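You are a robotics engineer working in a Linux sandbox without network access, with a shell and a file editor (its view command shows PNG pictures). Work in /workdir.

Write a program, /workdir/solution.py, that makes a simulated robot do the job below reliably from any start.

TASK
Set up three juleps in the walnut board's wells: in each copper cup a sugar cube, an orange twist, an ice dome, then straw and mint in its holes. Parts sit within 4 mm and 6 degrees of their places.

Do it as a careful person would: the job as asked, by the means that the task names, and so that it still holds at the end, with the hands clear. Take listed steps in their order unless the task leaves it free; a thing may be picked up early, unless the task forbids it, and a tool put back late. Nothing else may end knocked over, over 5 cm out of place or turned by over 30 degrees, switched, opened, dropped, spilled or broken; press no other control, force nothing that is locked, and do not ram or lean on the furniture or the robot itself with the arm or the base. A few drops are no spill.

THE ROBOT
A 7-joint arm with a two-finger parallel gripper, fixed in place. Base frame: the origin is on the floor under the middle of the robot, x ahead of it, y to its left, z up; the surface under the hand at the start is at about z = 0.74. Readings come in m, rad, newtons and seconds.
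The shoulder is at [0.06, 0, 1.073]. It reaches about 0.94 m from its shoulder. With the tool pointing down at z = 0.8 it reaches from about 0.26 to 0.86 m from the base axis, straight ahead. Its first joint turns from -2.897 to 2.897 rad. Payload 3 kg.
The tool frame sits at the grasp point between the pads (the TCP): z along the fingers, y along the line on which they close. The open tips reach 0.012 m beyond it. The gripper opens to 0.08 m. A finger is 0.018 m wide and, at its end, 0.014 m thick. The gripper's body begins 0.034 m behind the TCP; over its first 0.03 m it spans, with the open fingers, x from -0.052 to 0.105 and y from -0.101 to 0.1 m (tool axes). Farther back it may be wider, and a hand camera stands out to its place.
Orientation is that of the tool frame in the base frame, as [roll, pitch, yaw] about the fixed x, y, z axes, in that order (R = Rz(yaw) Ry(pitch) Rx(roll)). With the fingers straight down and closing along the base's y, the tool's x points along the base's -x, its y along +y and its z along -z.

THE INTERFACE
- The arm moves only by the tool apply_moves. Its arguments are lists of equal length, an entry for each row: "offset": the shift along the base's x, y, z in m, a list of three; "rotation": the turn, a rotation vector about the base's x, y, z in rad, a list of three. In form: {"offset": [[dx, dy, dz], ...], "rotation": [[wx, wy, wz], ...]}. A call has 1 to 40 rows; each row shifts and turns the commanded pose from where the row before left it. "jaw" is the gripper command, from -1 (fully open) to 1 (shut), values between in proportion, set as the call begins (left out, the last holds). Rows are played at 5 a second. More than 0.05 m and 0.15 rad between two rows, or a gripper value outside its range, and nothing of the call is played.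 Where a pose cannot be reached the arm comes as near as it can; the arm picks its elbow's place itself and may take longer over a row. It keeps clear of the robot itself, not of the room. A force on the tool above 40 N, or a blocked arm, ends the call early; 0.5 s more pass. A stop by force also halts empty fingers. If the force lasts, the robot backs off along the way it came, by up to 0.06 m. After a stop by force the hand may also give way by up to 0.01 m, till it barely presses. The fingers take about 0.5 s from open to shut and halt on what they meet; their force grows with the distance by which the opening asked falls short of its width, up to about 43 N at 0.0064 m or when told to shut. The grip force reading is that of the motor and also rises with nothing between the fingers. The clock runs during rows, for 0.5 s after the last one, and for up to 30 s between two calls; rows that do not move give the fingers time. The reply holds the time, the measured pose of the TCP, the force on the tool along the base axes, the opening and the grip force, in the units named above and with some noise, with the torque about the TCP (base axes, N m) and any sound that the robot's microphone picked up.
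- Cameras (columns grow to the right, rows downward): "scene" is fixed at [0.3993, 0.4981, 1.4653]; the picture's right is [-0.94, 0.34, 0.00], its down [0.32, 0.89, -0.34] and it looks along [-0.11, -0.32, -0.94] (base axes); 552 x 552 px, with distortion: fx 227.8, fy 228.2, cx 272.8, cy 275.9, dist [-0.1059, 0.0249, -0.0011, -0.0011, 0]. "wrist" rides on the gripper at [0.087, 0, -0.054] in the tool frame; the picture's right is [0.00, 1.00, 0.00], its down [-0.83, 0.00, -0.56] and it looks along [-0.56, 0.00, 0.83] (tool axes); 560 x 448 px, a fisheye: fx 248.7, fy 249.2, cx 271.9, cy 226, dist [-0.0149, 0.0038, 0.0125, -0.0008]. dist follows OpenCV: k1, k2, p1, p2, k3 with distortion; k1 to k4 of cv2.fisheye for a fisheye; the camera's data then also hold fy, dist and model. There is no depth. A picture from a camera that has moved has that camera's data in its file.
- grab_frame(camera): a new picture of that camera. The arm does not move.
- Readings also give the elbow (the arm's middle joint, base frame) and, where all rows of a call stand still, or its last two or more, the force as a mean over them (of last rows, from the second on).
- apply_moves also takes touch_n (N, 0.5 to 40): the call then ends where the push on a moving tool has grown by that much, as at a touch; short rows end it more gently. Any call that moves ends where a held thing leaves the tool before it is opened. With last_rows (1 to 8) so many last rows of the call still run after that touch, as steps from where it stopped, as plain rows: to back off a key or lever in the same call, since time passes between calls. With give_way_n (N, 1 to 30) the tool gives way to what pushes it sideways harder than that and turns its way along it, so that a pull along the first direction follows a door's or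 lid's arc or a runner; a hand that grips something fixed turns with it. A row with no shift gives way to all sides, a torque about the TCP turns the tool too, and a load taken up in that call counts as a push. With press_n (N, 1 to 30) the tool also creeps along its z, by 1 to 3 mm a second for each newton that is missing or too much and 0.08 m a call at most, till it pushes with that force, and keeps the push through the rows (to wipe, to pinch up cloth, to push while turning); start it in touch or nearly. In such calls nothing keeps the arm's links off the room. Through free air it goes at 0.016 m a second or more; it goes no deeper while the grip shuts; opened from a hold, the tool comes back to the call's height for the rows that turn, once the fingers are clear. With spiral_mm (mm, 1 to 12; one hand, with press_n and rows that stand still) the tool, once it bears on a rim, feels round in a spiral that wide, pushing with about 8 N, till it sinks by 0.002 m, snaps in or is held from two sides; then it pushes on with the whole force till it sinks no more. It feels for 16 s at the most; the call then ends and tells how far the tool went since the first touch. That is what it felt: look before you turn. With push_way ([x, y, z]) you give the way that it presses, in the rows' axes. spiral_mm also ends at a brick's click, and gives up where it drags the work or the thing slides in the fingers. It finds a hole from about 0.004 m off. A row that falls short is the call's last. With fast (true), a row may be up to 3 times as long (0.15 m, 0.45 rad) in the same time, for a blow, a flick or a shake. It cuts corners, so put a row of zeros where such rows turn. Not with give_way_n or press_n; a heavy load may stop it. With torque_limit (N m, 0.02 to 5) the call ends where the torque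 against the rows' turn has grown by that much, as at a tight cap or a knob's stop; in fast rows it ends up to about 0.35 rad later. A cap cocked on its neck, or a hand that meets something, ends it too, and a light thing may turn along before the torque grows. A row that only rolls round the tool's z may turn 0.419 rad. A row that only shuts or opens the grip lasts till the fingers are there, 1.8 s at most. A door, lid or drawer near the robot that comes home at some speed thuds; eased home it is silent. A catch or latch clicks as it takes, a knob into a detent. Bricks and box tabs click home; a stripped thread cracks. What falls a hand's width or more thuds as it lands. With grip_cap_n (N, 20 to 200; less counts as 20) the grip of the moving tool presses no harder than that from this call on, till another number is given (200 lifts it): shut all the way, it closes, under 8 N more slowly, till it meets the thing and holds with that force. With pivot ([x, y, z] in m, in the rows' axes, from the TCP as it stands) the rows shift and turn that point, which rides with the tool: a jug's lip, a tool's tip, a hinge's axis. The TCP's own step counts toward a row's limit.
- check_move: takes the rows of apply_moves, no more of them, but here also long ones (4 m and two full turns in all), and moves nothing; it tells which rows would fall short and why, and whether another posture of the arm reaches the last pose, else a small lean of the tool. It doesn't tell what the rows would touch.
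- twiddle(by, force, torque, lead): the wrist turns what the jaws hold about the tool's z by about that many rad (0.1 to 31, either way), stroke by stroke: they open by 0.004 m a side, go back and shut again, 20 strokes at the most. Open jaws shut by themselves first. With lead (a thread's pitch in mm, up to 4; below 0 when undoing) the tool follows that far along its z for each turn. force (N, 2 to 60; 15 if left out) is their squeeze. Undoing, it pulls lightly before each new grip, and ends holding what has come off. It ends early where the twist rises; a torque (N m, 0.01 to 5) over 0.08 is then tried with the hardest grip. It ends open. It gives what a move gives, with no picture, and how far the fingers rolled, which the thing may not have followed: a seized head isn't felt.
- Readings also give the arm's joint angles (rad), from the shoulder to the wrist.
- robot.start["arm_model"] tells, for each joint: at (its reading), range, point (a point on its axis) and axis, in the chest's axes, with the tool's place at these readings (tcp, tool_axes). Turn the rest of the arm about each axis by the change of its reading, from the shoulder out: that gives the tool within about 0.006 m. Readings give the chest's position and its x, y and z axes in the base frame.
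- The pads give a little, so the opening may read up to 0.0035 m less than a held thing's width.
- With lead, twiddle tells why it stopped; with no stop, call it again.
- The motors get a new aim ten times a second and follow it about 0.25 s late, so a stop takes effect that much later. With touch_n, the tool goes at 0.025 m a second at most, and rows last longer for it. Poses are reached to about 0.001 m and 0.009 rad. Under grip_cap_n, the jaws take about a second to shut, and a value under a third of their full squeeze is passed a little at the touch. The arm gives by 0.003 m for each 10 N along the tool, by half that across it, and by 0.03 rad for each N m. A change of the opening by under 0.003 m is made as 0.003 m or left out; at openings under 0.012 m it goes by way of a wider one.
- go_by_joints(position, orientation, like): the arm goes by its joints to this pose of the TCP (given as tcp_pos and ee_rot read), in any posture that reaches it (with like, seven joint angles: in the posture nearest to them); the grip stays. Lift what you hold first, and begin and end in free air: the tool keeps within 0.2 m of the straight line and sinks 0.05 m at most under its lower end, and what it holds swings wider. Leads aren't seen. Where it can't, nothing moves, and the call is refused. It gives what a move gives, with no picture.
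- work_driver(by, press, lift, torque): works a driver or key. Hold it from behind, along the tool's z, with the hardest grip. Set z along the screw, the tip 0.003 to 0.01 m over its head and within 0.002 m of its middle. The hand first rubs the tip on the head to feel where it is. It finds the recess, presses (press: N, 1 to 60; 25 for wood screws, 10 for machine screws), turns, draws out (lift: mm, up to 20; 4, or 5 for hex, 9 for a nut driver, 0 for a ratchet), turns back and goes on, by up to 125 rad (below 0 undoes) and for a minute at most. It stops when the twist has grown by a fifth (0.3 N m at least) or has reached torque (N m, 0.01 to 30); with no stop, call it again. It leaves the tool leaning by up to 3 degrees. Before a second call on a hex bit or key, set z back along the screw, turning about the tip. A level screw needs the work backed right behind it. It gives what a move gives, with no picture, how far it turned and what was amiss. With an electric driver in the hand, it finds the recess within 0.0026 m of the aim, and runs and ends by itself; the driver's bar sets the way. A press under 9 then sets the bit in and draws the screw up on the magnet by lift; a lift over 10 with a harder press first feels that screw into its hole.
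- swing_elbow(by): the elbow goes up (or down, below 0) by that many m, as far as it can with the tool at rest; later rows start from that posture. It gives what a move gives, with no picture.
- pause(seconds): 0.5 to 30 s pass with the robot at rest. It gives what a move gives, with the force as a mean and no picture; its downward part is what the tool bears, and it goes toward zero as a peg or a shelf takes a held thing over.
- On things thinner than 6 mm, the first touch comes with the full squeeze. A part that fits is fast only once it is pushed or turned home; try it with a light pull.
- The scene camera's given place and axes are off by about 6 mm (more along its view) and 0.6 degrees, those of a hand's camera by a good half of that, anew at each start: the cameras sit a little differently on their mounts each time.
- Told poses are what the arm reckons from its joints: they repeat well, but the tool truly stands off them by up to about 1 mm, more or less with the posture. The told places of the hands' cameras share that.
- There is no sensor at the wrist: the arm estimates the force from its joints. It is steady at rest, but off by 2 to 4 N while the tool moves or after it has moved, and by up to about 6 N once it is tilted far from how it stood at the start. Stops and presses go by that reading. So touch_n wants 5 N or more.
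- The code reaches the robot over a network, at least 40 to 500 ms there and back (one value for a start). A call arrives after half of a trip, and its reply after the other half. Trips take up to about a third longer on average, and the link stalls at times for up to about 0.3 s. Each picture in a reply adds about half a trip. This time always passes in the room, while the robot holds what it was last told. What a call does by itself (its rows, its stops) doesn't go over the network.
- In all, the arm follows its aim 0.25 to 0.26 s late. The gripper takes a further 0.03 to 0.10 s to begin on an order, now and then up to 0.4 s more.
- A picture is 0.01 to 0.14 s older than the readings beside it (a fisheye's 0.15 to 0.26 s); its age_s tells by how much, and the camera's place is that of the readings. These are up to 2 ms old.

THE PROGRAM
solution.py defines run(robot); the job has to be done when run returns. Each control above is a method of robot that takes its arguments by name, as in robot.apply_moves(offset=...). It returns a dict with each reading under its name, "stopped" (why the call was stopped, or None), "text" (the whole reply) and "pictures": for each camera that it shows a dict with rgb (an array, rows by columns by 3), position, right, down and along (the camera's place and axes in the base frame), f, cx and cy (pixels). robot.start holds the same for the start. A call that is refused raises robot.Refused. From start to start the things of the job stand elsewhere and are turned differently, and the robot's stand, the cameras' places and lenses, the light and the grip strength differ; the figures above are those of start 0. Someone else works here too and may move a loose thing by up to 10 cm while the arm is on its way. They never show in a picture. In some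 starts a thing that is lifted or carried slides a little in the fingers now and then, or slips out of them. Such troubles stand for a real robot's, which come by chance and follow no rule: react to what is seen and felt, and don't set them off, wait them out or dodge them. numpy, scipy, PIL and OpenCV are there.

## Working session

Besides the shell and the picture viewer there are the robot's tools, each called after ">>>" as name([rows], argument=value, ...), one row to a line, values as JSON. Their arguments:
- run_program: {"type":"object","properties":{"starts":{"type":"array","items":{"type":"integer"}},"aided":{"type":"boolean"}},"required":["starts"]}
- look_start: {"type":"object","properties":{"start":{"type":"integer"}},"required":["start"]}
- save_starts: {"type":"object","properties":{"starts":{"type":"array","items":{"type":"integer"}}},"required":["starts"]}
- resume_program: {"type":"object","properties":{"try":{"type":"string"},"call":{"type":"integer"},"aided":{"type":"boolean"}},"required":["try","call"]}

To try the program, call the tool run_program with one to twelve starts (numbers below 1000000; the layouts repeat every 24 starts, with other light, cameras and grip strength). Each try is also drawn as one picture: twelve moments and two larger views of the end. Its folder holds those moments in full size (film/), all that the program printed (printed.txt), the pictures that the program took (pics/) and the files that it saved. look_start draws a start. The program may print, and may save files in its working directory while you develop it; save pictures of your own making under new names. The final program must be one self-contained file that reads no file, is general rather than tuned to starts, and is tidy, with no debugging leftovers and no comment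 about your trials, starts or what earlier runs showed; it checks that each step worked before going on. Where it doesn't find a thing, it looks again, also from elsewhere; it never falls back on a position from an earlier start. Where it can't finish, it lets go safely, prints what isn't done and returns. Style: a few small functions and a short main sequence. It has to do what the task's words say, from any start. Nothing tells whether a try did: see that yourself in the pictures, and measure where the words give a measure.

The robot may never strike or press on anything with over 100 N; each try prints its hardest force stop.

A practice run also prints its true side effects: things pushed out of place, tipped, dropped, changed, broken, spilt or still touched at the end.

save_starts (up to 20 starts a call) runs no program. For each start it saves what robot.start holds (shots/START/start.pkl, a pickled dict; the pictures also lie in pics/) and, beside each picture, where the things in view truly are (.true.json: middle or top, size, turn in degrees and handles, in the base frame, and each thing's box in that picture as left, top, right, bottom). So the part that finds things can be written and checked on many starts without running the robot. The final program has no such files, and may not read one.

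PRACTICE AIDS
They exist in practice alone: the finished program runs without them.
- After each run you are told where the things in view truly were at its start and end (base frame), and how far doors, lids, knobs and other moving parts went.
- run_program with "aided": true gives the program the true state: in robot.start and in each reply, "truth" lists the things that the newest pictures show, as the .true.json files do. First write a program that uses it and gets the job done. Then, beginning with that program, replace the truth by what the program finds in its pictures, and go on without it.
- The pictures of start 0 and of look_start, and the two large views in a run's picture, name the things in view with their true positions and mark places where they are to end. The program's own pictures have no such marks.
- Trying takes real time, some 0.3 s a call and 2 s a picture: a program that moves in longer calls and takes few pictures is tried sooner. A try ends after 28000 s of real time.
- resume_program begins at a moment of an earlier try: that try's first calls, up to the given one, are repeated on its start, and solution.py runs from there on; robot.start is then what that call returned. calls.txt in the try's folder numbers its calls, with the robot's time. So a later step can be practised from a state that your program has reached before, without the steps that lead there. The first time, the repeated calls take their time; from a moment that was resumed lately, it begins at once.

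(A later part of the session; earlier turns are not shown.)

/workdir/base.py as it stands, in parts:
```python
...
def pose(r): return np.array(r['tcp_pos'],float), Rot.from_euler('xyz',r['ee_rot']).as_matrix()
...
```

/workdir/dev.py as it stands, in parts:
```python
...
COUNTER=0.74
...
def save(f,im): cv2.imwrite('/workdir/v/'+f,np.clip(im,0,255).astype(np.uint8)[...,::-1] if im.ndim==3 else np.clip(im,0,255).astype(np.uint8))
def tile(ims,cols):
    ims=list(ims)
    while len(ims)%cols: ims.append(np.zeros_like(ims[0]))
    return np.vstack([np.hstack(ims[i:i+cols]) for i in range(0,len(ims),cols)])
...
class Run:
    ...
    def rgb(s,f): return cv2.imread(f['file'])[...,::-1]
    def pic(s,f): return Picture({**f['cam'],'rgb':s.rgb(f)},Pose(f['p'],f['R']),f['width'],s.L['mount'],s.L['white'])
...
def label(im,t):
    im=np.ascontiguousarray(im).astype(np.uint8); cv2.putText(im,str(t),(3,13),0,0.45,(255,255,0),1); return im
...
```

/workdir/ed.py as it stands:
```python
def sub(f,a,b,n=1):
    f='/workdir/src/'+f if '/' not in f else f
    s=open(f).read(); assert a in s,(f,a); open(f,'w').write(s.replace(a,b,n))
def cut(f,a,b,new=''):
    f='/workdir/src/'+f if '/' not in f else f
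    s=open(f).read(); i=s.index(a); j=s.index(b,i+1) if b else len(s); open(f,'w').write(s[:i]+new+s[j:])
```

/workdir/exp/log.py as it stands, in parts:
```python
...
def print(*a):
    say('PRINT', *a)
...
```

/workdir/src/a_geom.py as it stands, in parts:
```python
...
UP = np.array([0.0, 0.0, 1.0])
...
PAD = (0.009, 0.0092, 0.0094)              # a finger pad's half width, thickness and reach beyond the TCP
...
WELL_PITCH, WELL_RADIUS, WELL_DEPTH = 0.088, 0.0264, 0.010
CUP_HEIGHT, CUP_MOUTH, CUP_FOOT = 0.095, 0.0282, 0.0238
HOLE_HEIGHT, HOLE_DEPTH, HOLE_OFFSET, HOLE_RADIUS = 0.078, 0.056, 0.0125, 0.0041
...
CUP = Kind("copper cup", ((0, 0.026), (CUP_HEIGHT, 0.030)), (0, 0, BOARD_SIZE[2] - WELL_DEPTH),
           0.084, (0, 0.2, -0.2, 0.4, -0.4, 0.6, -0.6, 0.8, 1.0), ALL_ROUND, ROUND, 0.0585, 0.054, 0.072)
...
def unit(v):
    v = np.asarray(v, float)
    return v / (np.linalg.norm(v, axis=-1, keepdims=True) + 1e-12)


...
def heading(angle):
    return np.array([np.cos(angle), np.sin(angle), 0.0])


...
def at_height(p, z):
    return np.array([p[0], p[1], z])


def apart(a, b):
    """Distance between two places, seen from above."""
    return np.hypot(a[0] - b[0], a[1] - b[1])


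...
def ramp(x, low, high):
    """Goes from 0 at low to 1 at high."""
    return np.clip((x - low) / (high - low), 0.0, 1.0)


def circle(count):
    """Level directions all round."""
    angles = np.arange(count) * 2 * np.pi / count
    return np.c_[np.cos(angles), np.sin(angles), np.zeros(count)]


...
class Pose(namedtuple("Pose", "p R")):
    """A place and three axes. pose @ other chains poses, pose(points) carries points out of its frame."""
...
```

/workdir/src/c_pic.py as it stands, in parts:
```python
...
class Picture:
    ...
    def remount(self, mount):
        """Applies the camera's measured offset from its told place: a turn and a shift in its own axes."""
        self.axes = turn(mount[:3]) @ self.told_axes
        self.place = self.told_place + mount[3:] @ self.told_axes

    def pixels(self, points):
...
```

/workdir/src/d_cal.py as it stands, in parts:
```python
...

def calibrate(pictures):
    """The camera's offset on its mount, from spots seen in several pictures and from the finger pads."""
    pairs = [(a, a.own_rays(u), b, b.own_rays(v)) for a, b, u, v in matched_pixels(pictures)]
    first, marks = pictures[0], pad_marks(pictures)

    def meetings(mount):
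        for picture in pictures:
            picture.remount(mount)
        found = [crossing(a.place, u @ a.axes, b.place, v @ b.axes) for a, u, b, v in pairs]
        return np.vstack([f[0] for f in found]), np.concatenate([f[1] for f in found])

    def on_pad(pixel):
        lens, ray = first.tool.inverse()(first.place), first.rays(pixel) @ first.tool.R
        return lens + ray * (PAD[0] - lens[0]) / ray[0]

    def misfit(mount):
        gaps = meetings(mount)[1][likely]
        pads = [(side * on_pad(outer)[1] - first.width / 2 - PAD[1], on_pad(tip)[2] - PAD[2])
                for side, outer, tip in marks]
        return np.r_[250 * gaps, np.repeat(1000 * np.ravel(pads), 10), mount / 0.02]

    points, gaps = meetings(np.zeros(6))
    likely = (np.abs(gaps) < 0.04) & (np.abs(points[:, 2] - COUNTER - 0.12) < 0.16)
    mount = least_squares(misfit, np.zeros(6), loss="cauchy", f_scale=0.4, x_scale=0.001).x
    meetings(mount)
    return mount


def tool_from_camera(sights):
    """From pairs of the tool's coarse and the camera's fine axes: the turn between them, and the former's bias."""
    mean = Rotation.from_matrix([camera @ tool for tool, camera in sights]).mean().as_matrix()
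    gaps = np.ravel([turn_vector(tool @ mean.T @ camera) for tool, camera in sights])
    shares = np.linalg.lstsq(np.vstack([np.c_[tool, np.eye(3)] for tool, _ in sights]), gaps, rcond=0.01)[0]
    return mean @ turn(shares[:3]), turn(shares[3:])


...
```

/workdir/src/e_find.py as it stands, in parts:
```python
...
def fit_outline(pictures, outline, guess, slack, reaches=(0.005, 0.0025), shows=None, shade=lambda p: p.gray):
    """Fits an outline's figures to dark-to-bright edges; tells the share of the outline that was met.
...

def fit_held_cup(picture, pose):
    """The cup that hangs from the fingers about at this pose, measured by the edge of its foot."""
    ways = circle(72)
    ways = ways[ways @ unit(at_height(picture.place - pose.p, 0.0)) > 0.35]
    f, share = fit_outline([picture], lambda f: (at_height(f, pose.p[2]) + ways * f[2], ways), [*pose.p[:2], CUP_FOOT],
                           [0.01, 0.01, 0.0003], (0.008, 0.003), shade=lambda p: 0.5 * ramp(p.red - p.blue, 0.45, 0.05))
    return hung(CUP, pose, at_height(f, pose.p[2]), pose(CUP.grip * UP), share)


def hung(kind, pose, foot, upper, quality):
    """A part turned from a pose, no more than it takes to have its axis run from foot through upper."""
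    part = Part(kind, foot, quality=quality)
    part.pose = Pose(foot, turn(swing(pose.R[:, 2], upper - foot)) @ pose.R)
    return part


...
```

```bash
cd /workdir && python3 - <<'E'
from ed import *
cut('d_cal.py','    def misfit(mount):','def tool_from_camera','''    def misfit(mount, level):
        points, gaps = meetings(mount)
        pads = [(side * on_pad(outer)[1] - first.width / 2 - PAD[1], on_pad(tip)[2] - PAD[2])
                for side, outer, tip in marks]
        return np.r_[damped(gaps[likely] / 0.0016), level * damped((points[likely, 2] - COUNTER) / 0.002),
                     np.ravel(pads) / 0.00013, mount / 0.008]

    mount = np.zeros(6)
    points, gaps = meetings(mount)
    likely = (np.abs(gaps) < 0.04) & (np.abs(points[:, 2] - COUNTER - 0.12) < 0.16)
    for level in (0.0, 0.7):
        mount = least_squares(misfit, mount, x_scale=0.001, args=(level,)).x
    meetings(mount)
    return mount


''')
sub('d_cal.py','def calibrate','''def damped(misfit):
    """Lets large misfits count little."""
    return np.sign(misfit) * np.sqrt(np.log1p(misfit ** 2))


def calibrate''')
sub('d_cal.py','from spots seen in several pictures and from the finger pads','from spots seen in several pictures, most of them on the counter,\n    and from the finger pads')
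cut('e_find.py','def fit_held_cup','def hung','''def fit_near_arc(picture, middle, radius, shade):
    """The middle of a level circle whose side towards the camera shows, and the share of that side that was met."""
    ways = circle(72)
    ways = ways[ways @ unit(at_height(picture.place - middle, 0.0)) > 0.3]
    f, share = fit_outline([picture], lambda f: (at_height(f, middle[2]) + ways * f[2], ways), [*middle[:2], radius],
                           [0.01, 0.01, 0.0001], (0.005, 0.0025), shade=shade)
    return at_height(f, middle[2]), share


def fit_held_cup(picture, pose):
    """The cup that hangs from the fingers about at this pose, measured by the edge of its foot."""
    foot, share = fit_near_arc(picture, pose.p, CUP_FOOT, lambda p: 0.5 * ramp(p.red - p.blue, 0.6, 0.1))
    return hung(CUP, pose, foot, pose(CUP.grip * UP), share)


def fit_well(picture, seat):
    """How far a well lies from the seat that it was thought to hold, and how well its edge showed."""
    middle, share = fit_near_arc(picture, seat + WELL_DEPTH * UP, WELL_RADIUS, lambda p: 0.5 * p.light)
    return at_height(middle - seat, 0.0), share


''')
E
cat > t39.py <<'E'
from dev import *
ims=[];rows=[]
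for name in sorted(os.path.basename(os.path.dirname(x)) for x in glob.glob('/workdir/runs/043_*/log.pkl')):
    if '101' in name: continue
    r=Run(name); F=r.F; B=None; n=0
    P=[r.pic(f) for f in F[:7]]
    for p in P: p.remount(np.zeros(6))
    r.L['mount']=calibrate(P)
    for i,f in enumerate(F):
        for t in f['truth']:
            if 'walnut' in t['name'] : B=t
        if f['load']=='copper cup' and f['tag'].endswith('set_in') and i+1<len(F) and F[i+1]['tag'].endswith('set_in') and F[i+1]['load']:
            n+=1
            if n>6: break
            g=F[i+1]; w=f['step'][1]
            seat=Pose(*r.L['seats'][('copper cup',w)])
            W=min([np.array(B['centre'])+heading(np.radians(B['yaw']))*k*WELL_PITCH for k in(-1,0,1)],key=lambda p:apart(p,seat.p))
            out=[]
            for h in (f,g):
                p=r.pic(h); pose=p.tool@Pose(*h['held'])
                c=fit_held_cup(p,pose); d,q=fit_well(p,seat.p)
                out.append('cup q%.2f mv %s well q%.2f d %s rel %s z %.1f'%(c.quality,((c.foot-pose.p)@p.tool.R*1e3)[:2],q,(d@p.tool.R*1e3)[:2],((c.foot-seat.p-d)@p.tool.R*1e3)[:2],(pose.p-seat.p)[2]*1e3))
                if h is f and n in(1,3):
                    im=r.rgb(h); cc=p.pixels(seat.p+0.01*UP).astype(int); x0,y0=max(cc[0]-60,0),max(cc[1]-60,0)
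                    big=cv2.resize(im[y0:y0+80,x0:x0+120],None,fx=3,fy=3,interpolation=cv2.INTER_CUBIC); big=np.uint8(255*(big/255.)**0.7)
                    for pts,col in ((seat.p+d+0.01*UP+circle(24)*WELL_RADIUS,(0,255,0)),(c.foot+circle(24)*CUP_FOOT,(0,255,255))):
                        for q in (p.pixels(pts)-[x0,y0]+0.5)*3: cv2.circle(big,tuple(int(v) for v in q),1,col,-1)
                    ims.append(label(big,(name[-3:],h['call'])))
            np.set_printoptions(precision=1)
            print(name[-3:],w,' | '.join(out))
save('a.png',tile(ims,5))
E
python3 t39.py
```

```text
100 2 cup q0.97 mv [ 2.01 -0.12] well q1.00 d [-0.07 -0.12] rel [3.69 0.55] z 25.6 | cup q0.68 mv [-0.76 -0.67] well q1.00 d [ 0.04 -0.22] rel [-1.02 -0.21] z 0.2
100 1 cup q0.70 mv [2.4 0.7] well q1.00 d [-0.2  0.2] rel [ 2.2 -0.2] z 25.3 | cup q0.65 mv [-1.2 -0. ] well q0.97 d [-0.1  0.4] rel [-0.9 -0.2] z 0.3
100 0 cup q0.76 mv [1.6 0.5] well q1.00 d [-0.8  0.5] rel [-6.1 -0.3] z 25.5 | cup q0.73 mv [1.5 1.3] well q1.00 d [-0.8  0.3] rel [-1.3  0.1] z 8.5
100 0 cup q0.73 mv [1.2 0.4] well q1.00 d [-0.8  0.6] rel [-7.1  0.1] z 25.9 | cup q0.73 mv [1.1 0.4] well q1.00 d [-0.6  0.2] rel [-1.3  0.1] z 8.4
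100 0 cup q0.79 mv [1.5 0.1] well q1.00 d [-0.7  0.5] rel [-7.2  0.9] z 26.0 | cup q0.79 mv [1.9 0.6] well q1.00 d [-0.4  0.1] rel [-1.2  0.1] z 8.8
100 0 cup q0.72 mv [1.6 0.1] well q1.00 d [-0.7  0.4] rel [-7.   0.5] z 25.8 | cup q0.76 mv [1.6 0.3] well q1.00 d [-0.5  0.4] rel [-1.3 -0. ] z 8.8
102 2 cup q0.81 mv [1.8 1. ] well q1.00 d [-0.1  0.1] rel [1.7 1.2] z 26.3 | cup q0.68 mv [-1.  -0.5] well q1.00 d [-0.4  0.1] rel [-1.  -0.7] z 0.4
102 1 cup q0.63 mv [2.9 1.8] well q1.00 d [-0.1  0. ] rel [1.6 0.4] z 26.2 | cup q0.64 mv [-0.8 -1. ] well q0.97 d [-0.3  0.2] rel [-0.7 -0.6] z -0.2
102 0 cup q0.78 mv [1.9 1.4] well q1.00 d [-0.2 -0. ] rel [-2.9  2.4] z 26.1 | cup q0.75 mv [-2.4  0.8] well q1.00 d [-0.2  0. ] rel [-2.3  0.6] z 0.7
103 2 cup q0.91 mv [2.2 0.2] well q1.00 d [ 0.2 -0.5] rel [1.4 2.2] z 25.2 | cup q0.71 mv [-1.  -1.5] well q1.00 d [-0.2 -0.1] rel [-1.5 -1. ] z -0.5
103 1 cup q0.87 mv [1.9 1. ] well q0.97 d [ 0.2 -0.5] rel [ 2.2 -0.3] z 24.7 | cup q0.65 mv [-1.6  1.1] well q1.00 d [ 0.  -0.2] rel [-1.4  0.5] z -0.2
103 0 cup q0.90 mv [2.6 1.1] well q1.00 d [ 0.7 -0.4] rel [1.4 3. ] z 26.3 | cup q0.91 mv [2.  0.5] well q1.00 d [ 0.3 -0.1] rel [1.9 0.8] z 7.6
103 0 cup q0.87 mv [2.7 0.8] well q1.00 d [ 0.3 -0.4] rel [3.6 0.7] z 26.2 | cup q1.00 mv [2.  1.1] well q1.00 d [ 0.5 -0.3] rel [1.7 1.9] z 7.4
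103 0 cup q0.87 mv [2.3 1. ] well q0.94 d [ 0.2 -0.6] rel [2.4 0.5] z 26.0 | cup q0.68 mv [-0.5  0. ] well q1.00 d [ 0.1 -0.1] rel [-1.   0.1] z 0.4
104 2 cup q0.94 mv [ 1.5 -0.4] well q1.00 d [-0.3 -0.4] rel [ 0.8 -0.3] z 25.9 | cup q0.75 mv [-0.4 -0.4] well q1.00 d [-1.  -0.4] rel [-0.5 -0.3] z 2.0
104 1 cup q0.97 mv [ 1.9 -0.8] well q1.00 d [-0.8  0. ] rel [ 2.2 -0.9] z 26.2 | cup q0.75 mv [-0.5 -0.1] well q1.00 d [-1.1 -0.3] rel [-0.5  0.1] z 2.1
104 0 cup q0.81 mv [ 2.1 -0.7] well q1.00 d [-0.1  1.4] rel [-3.5 -2.7] z 25.8 | cup q0.72 mv [3.  1.6] well q1.00 d [-0.7  0.7] rel [1.3 0.5] z 10.3
104 0 cup q0.81 mv [ 1.1 -0.9] well q1.00 d [-0.4  1. ] rel [-4.1 -1.6] z 26.7 | cup q0.74 mv [2.2 2.1] well q1.00 d [-0.8  0.8] rel [1.1 1.1] z 9.8
104 0 cup q0.84 mv [1.9 0.2] well q0.97 d [-0.4  1. ] rel [-3.   0.2] z 25.9 | cup q0.70 mv [1.9 0.4] well q1.00 d [-0.7  0.8] rel [ 0.7 -0.6] z 9.9
104 0 cup q0.78 mv [ 1.8 -0.5] well q1.00 d [-0.3  0.9] rel [-3.3 -1.5] z 26.2 | cup q0.66 mv [-3.4  1. ] well q1.00 d [-0.5  0.7] rel [-3.   0.4] z 0.5
105 2 cup q0.67 mv [ 2.2 -0.5] well q1.00 d [1.  0.5] rel [ 0.6 -0.6] z 25.9 | cup q0.68 mv [-1.1 -0.6] well q1.00 d [0.6 0.3] rel [-1.  -0.6] z 0.5
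105 1 cup q0.69 mv [ 2.  -0.4] well q0.97 d [0.8 0.7] rel [ 0.8 -1.6] z 25.6 | cup q0.54 mv [-0.8  0.5] well q1.00 d [ 0.7 -0. ] rel [-0.9  0.7] z 0.3
105 0 cup q0.74 mv [ 1.7 -0.6] well q1.00 d [0.6 0.4] rel [-4.6  0.3] z 25.7 | cup q0.71 mv [-2.4  1.9] well q1.00 d [ 0.7 -0.1] rel [-3.1  1.8] z -0.1
106 2 cup q0.81 mv [ 0.1 -0.7] well q1.00 d [-0.2  0.2] rel [-0.1 -0.7] z 26.4 | cup q0.72 mv [ 1.4 -1.7] well q1.00 d [-0.2  0.1] rel [ 1.7 -2.1] z 9.4
106 2 cup q0.81 mv [ 0.4 -0.9] well q0.97 d [-0.3  0.4] rel [ 1.7 -1.5] z 26.3 | cup q0.72 mv [ 0.8 -2.6] well q1.00 d [-0.3  0.1] rel [ 0.9 -3.1] z 9.3
106 2 cup q0.87 mv [ 1.2 -1. ] well q1.00 d [-0.3  0.1] rel [ 0.9 -1.9] z 25.7 | cup q0.51 mv [ 1.1 -2.3] well q1.00 d [-0.3  0. ] rel [ 1.6 -2.5] z 8.9
106 2 cup q0.87 mv [ 0.6 -0.6] well q1.00 d [-0.2  0.4] rel [ 0.5 -2.1] z 26.5 | cup q0.72 mv [ 0.9 -1.5] well q1.00 d [-0.4  0.3] rel [ 1.5 -2.3] z 7.7
106 2 cup q0.82 mv [2.2 0.6] well q0.97 d [-0.3  0.3] rel [ 2.1 -0.1] z 25.9 | cup q0.68 mv [-1.   0.7] well q1.00 d [-0.3  0.2] rel [-1.1 -0. ] z 0.8
106 1 cup q0.81 mv [2.1 0.6] well q1.00 d [0.1 0.1] rel [2.6 0.7] z 25.2 | cup q0.65 mv [-2.  0.] well q1.00 d [-0.5  0.3] rel [-1.5 -0.2] z -0.1
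107 2 cup q0.71 mv [ 2.9 -1. ] well q1.00 d [-0.8 -0.8] rel [ 3.5 -0.3] z 25.8 | cup q0.78 mv [ 3.  -0.9] well q1.00 d [ 0.1 -0.8] rel [ 2.7 -0. ] z 8.6
107 2 cup q0.71 mv [ 2.7 -0.8] well q1.00 d [-0.7 -0.7] rel [ 3.  -0.4] z 25.8 | cup q0.78 mv [ 2.4 -1.1] well q1.00 d [-0.1 -1.3] rel [2.5 0.3] z 8.0
107 2 cup q0.65 mv [ 3.2 -1.8] well q0.84 d [ 0.1 -0.4] rel [ 3.6 -1.5] z 26.0 | cup q0.70 mv [ 1.9 -2.4] well q0.81 d [-0.2 -1.6] rel [ 2.1 -1. ] z 8.7
107 2 cup q0.71 mv [ 2.4 -1.6] well q0.93 d [-1.3 -1.9] rel [ 4.  -0.1] z 26.4 | cup q0.66 mv [ 1.9 -2.1] well q0.74 d [ 0.2 -1.1] rel [ 1.6 -1. ] z 7.1
107 2 cup q0.96 mv [ 2.9 -1.7] well q0.83 d [-0.7 -1.3] rel [ 3.8 -1.7] z 26.7 | cup q0.66 mv [ 1.9 -2.1] well q0.78 d [-0.1 -1.1] rel [ 2.3 -1. ] z 9.2
107 2 cup q0.84 mv [ 3.1 -1.8] well q0.93 d [-0.9 -1.5] rel [ 3.4 -0.9] z 26.1 | cup q0.63 mv [ 3.6 -1.9] well q0.72 d [-0.1 -1.3] rel [ 2.9 -0.7] z 8.4
108 2 cup q0.71 mv [ 1.7 -1.4] well q1.00 d [0.2 0.5] rel [ 1.7 -1.1] z 26.3 | cup q0.58 mv [-1.2 -0. ] well q1.00 d [-0.1  0.6] rel [-1.  -0.5] z 0.7
108 1 cup q0.67 mv [2.2 0. ] well q1.00 d [0.1 0.3] rel [ 3.1 -0.9] z 25.5 | cup q0.81 mv [ 1.  -0.4] well q1.00 d [-0.3  0.3] rel [ 1.8 -0.7] z 7.1
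108 1 cup q0.77 mv [ 2.4 -0.3] well q1.00 d [0.4 0.3] rel [ 1.1 -0.6] z 26.5 | cup q0.61 mv [-0.4  0.3] well q1.00 d [0.1 0.5] rel [-0.8  0.1] z 1.5
108 0 cup q0.68 mv [ 2.5 -0.2] well q1.00 d [0. 1.] rel [-3.6 -0.8] z 25.9 | cup q0.77 mv [3.5 0.9] well q1.00 d [-0.   0.5] rel [ 1.5 -0.2] z 11.5
108 0 cup q0.69 mv [ 2.1 -1.5] well q1.00 d [0.2 0.5] rel [-4.4 -1.9] z 26.3 | cup q0.65 mv [-2.8  1.5] well q1.00 d [-0.1  0.3] rel [-2.4  1.1] z 1.7
109 2 cup q0.81 mv [ 2.7 -0.1] well q1.00 d [-0.2  0.1] rel [ 3.5 -0.6] z 25.9 | cup q0.81 mv [2.4 0.1] well q1.00 d [0.3 0.2] rel [ 2.5 -0.4] z 8.8
109 2 cup q0.71 mv [2.2 0.1] well q0.97 d [0.1 0.3] rel [ 2.3 -0.5] z 26.3 | cup q0.68 mv [-0.6 -0.3] well q1.00 d [0.  0.1] rel [-0.9 -0.2] z 0.5
109 1 cup q0.77 mv [3.1 0.7] well q1.00 d [-0.2  0.2] rel [ 3.9 -0.2] z 26.3 | cup q0.68 mv [-1.4  0.5] well q1.00 d [-0.   0.1] rel [-1.1  0.1] z 0.5
109 0 cup q0.78 mv [2.3 0.1] well q1.00 d [-0.2 -0.2] rel [-2.5  0.6] z 26.2 | cup q0.65 mv [-2.5  1.2] well q1.00 d [-0.4  0.2] rel [-2.3  0.6] z 0.6
110 2 cup q0.84 mv [ 1.3 -0.7] well q0.97 d [-0.1  0.5] rel [ 1.5 -1.4] z 25.5 | cup q0.65 mv [-0.9 -0.3] well q1.00 d [-0.2  0.2] rel [-1.1 -0.5] z 0.2
110 1 cup q0.80 mv [ 2.1 -0.2] well q1.00 d [-0.1  0.6] rel [ 4.4 -0.2] z 25.6 | cup q0.65 mv [-0.5 -0.8] well q1.00 d [-0.   0.4] rel [-1.  -0.7] z -0.2
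110 0 cup q0.80 mv [ 1.  -0.1] well q1.00 d [-0.3  0.4] rel [-14.2  -0.4] z 26.7 | cup q0.64 mv [-5.3 -0. ] well q0.97 d [-0.7  0.3] rel [-5.1 -0.3] z 0.4
111 2 cup q0.84 mv [ 1.6 -0.6] well q0.97 d [ 0.  -0.2] rel [ 0.5 -1.2] z 26.0 | cup q0.68 mv [-1.4 -0.2] well q1.00 d [ 0.2 -0.2] rel [-1.4 -0.3] z -0.1
111 1 cup q0.78 mv [ 2.1 -0. ] well q0.97 d [ 0.3 -0.2] rel [ 1.  -1.1] z 26.2 | cup q0.68 mv [-0.9  0.6] well q1.00 d [ 0.2 -0.1] rel [-1.   0.5] z 0.4
111 0 cup q0.87 mv [ 1.9 -0.4] well q1.00 d [ 0.3 -0.2] rel [1.2 0.8] z 25.6 | cup q0.72 mv [-1.2  1.1] well q1.00 d [ 0.2 -0.2] rel [-1.6  0.4] z -0.4
```

View /workdir/v/a.png

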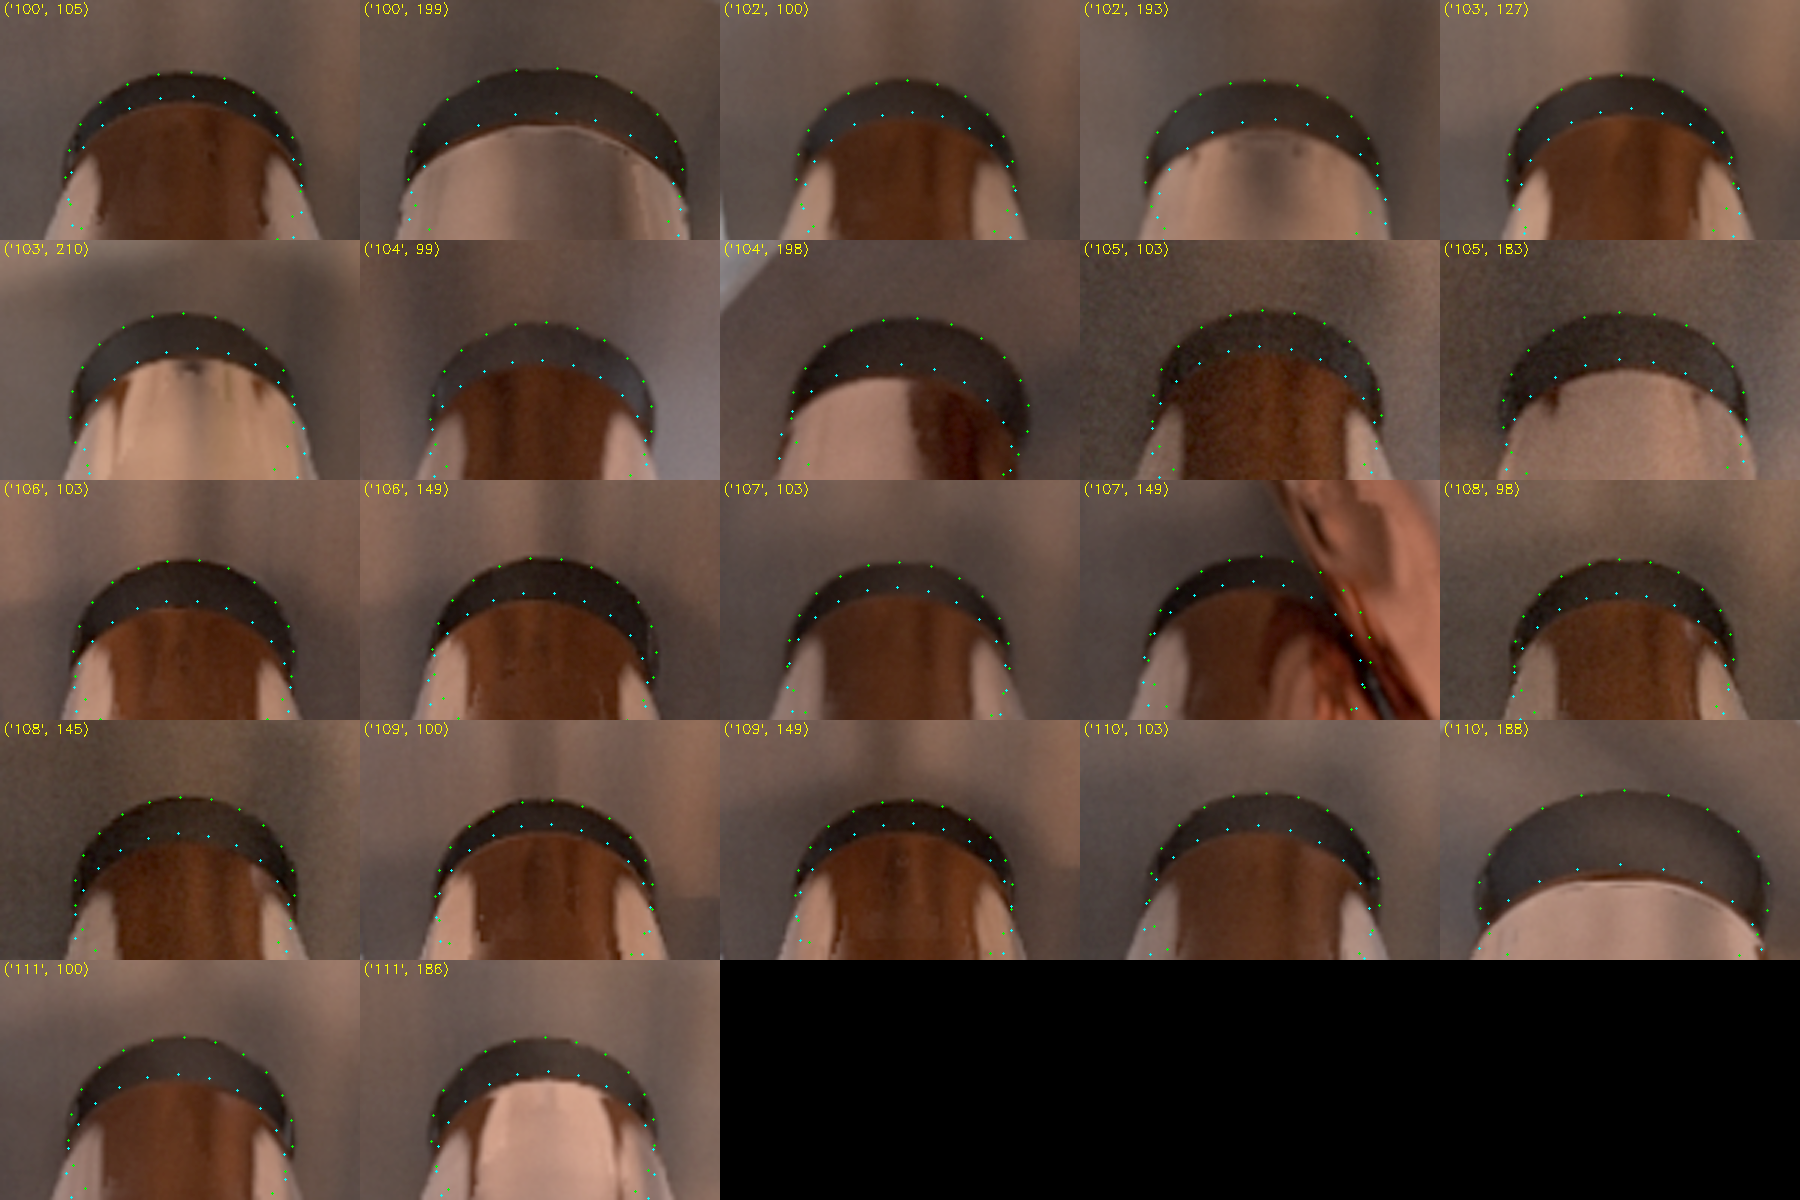

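```bash
cd /workdir && python3 - <<'E'
from ed import *
sub('e_find.py','lambda p: 0.5 * ramp(p.red - p.blue, 0.6, 0.1)','lambda p: np.float32(p.rgb @ [-2, 0, 1]) / 250')
sub('a_geom.py','0.095, 0.0282, 0.0238','0.095, 0.0282, 0.025')
E
python3 t39.py | cut -c1-200 | awk 'NR%2'; cat > t40.py <<'E'
from dev import *
R=[]
for name in sorted(os.path.basename(os.path.dirname(x)) for x in glob.glob('/workdir/runs/043_*/log.pkl')):
    if name[-3:] in('101','107','104'): continue
    r=Run(name); F=r.F
    for f in [f for f in F if f['load']=='copper cup' and f['tag'].endswith('set_in')][:12]:
        p=r.pic(f); pose=p.tool@Pose(*f['held']); seat=Pose(*r.L['seats'][('copper cup',f['step'][1])])
        if pose.p[2]-seat.p[2]<0.02: continue
        out=[]
        for middle,rad,shade,c in((pose.p,0.025,lambda p: np.float32(p.rgb @ [-2, 0, 1]) / 250,0.25),(seat.p+0.01*UP,WELL_RADIUS,lambda p:0.5*p.light,0.05)):
            ways=circle(144); ways=ways[ways@unit(at_height(p.place-middle,0))>c]
            g,q=fit_outline([p],lambda f:(at_height(f,middle[2])+ways*f[2],ways),[*middle[:2],rad],[0.01,0.01,0.01],(0.005,0.0025,0.002),shade=shade)
            out+=[g[2]*1e3,((at_height(g,middle[2])-middle)@p.tool.R)[0]*1e3,q]
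        R.append(out)
R=np.array(R); print(np.median(R,0),R.std(0))
E
python3 t40.py
```

```text
100 2 cup q0.81 mv [-0.4 -0.6] well q1.00 d [-0.07 -0.12] rel [1.29 0.08] z 25.6 | cup q0.94 mv [-4.49 -0.96] well q1.00 d [ 0.04 -0.22] rel [-4.75 -0.5 ] z 0.2
100 0 cup q1.00 mv [-1.6  0.3] well q1.00 d [-0.8  0.5] rel [-9.3 -0.5] z 25.5 | cup q0.96 mv [-1.3  0.9] well q1.00 d [-0.8  0.3] rel [-4.1 -0.2] z 8.5
100 0 cup q1.00 mv [-1.5 -0.3] well q1.00 d [-0.7  0.5] rel [-10.2   0.5] z 26.0 | cup q0.93 mv [-0.7  0.4] well q1.00 d [-0.4  0.1] rel [-3.8 -0.1] z 8.8
102 2 cup q0.94 mv [-0.6  0.2] well q1.00 d [-0.1  0.1] rel [-0.7  0.4] z 26.3 | cup q0.97 mv [-5.2 -0.3] well q1.00 d [-0.4  0.1] rel [-5.2 -0.5] z 0.4
102 0 cup q1.00 mv [-1.2  0.2] well q1.00 d [-0.2 -0. ] rel [-6.   1.1] z 26.1 | cup q0.93 mv [-6.6 -0.5] well q1.00 d [-0.2  0. ] rel [-6.4 -0.7] z 0.7
103 1 cup q0.78 mv [-1.   0.1] well q0.97 d [ 0.2 -0.5] rel [-0.7 -1.2] z 24.7 | cup q0.78 mv [-6.1  0.6] well q1.00 d [ 0.  -0.2] rel [-5.9 -0. ] z -0.2
103 0 cup q1.00 mv [-0.3 -0. ] well q1.00 d [ 0.3 -0.4] rel [ 0.6 -0.2] z 26.2 | cup q0.84 mv [-1.   0.5] well q1.00 d [ 0.5 -0.3] rel [-1.3  1.3] z 7.4
104 2 cup q0.81 mv [-0.9 -0.5] well q1.00 d [-0.3 -0.4] rel [-1.5 -0.4] z 25.9 | cup q0.90 mv [-5.6 -0.1] well q1.00 d [-1.  -0.4] rel [-5.7 -0. ] z 2.0
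104 0 cup q0.90 mv [-1.5 -0. ] well q1.00 d [-0.1  1.4] rel [-7.1 -2.1] z 25.8 | cup q1.00 mv [-3.2 -1.1] well q1.00 d [-0.7  0.7] rel [-4.9 -2.2] z 10.3
104 0 cup q0.90 mv [-1.2  0.2] well q0.97 d [-0.4  1. ] rel [-6.1  0.2] z 25.9 | cup q1.00 mv [-2.2 -0.3] well q1.00 d [-0.7  0.8] rel [-3.4 -1.2] z 9.9
105 2 cup q0.81 mv [-0.5 -0.7] well q1.00 d [1.  0.5] rel [-2.1 -0.9] z 25.9 | cup q0.70 mv [-5.5 -0.6] well q1.00 d [0.6 0.3] rel [-5.4 -0.6] z 0.5
105 0 cup q0.96 mv [-1.6  0. ] well q1.00 d [0.6 0.4] rel [-8.   0.9] z 25.7 | cup q0.73 mv [-6.8  1.5] well q1.00 d [ 0.7 -0.1] rel [-7.5  1.4] z -0.1
106 2 cup q0.91 mv [-2.4 -1.3] well q0.97 d [-0.3  0.4] rel [-1.1 -1.9] z 26.3 | cup q0.97 mv [-3.5 -1.8] well q1.00 d [-0.3  0.1] rel [-3.3 -2.3] z 9.3
106 2 cup q0.94 mv [-2.3 -1.1] well q1.00 d [-0.2  0.4] rel [-2.4 -2.6] z 26.5 | cup q0.91 mv [-4.6 -1.7] well q1.00 d [-0.4  0.3] rel [-4.  -2.5] z 7.7
106 1 cup q0.78 mv [-0.9  0.6] well q1.00 d [0.1 0.1] rel [-0.5  0.7] z 25.2 | cup q0.80 mv [-6.2 -0.6] well q1.00 d [-0.5  0.3] rel [-5.7 -0.9] z -0.1
107 2 cup q0.94 mv [ 0.1 -0.4] well q1.00 d [-0.7 -0.7] rel [ 0.3 -0.1] z 25.8 | cup q0.69 mv [-3.3 -3.2] well q1.00 d [-0.1 -1.3] rel [-3.1 -1.8] z 8.0
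107 2 cup q0.80 mv [-0.2 -0.7] well q0.93 d [-1.3 -1.9] rel [1.4 0.7] z 26.4 | cup q0.70 mv [-1.1 -1.2] well q0.74 d [ 0.2 -1.1] rel [-1.3 -0. ] z 7.1
107 2 cup q0.82 mv [ 0.5 -1. ] well q0.93 d [-0.9 -1.5] rel [ 0.8 -0.1] z 26.1 | cup q0.63 mv [ 0.9 -1.5] well q0.72 d [-0.1 -1.3] rel [ 0.2 -0.3] z 8.4
108 1 cup q0.81 mv [-1.  -0.2] well q1.00 d [0.1 0.3] rel [-0.1 -1.2] z 25.5 | cup q0.75 mv [-4.7  1.1] well q1.00 d [-0.3  0.3] rel [-4.   0.7] z 7.1
108 0 cup q0.94 mv [-1.6  0. ] well q1.00 d [0. 1.] rel [-7.7 -0.5] z 25.9 | cup q0.96 mv [-1.2 -0.5] well q1.00 d [-0.   0.5] rel [-3.3 -1.6] z 11.5
109 2 cup q0.88 mv [0.  0.1] well q1.00 d [-0.2  0.1] rel [ 0.8 -0.4] z 25.9 | cup q1.00 mv [-0.7  0.6] well q1.00 d [0.3 0.2] rel [-0.6  0.1] z 8.8
109 1 cup q0.88 mv [-0.1  0.1] well q1.00 d [-0.2  0.2] rel [ 0.7 -0.8] z 26.3 | cup q0.73 mv [-5.5  0.2] well q1.00 d [-0.   0.1] rel [-5.3 -0.2] z 0.5
110 2 cup q0.78 mv [-1.2 -0.5] well q0.97 d [-0.1  0.5] rel [-0.9 -1.2] z 25.5 | cup q0.94 mv [-5.5 -0.5] well q1.00 d [-0.2  0.2] rel [-5.7 -0.8] z 0.2
110 0 cup q0.95 mv [-2.  -0.1] well q1.00 d [-0.3  0.4] rel [-17.2  -0.4] z 26.7 | cup q0.20 mv [-1.5 -5.8] well q0.97 d [-0.7  0.3] rel [-1.4 -6.1] z 0.4
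111 1 cup q0.78 mv [-0.5 -0.1] well q0.97 d [ 0.3 -0.2] rel [-1.7 -1.2] z 26.2 | cup q0.94 mv [-5.1 -0. ] well q1.00 d [ 0.2 -0.1] rel [-5.2 -0.1] z 0.4
[24.28 -0.03  0.94 26.81 -0.35  0.98] [1.09 1.64 0.04 0.45 0.74 0.03]
```

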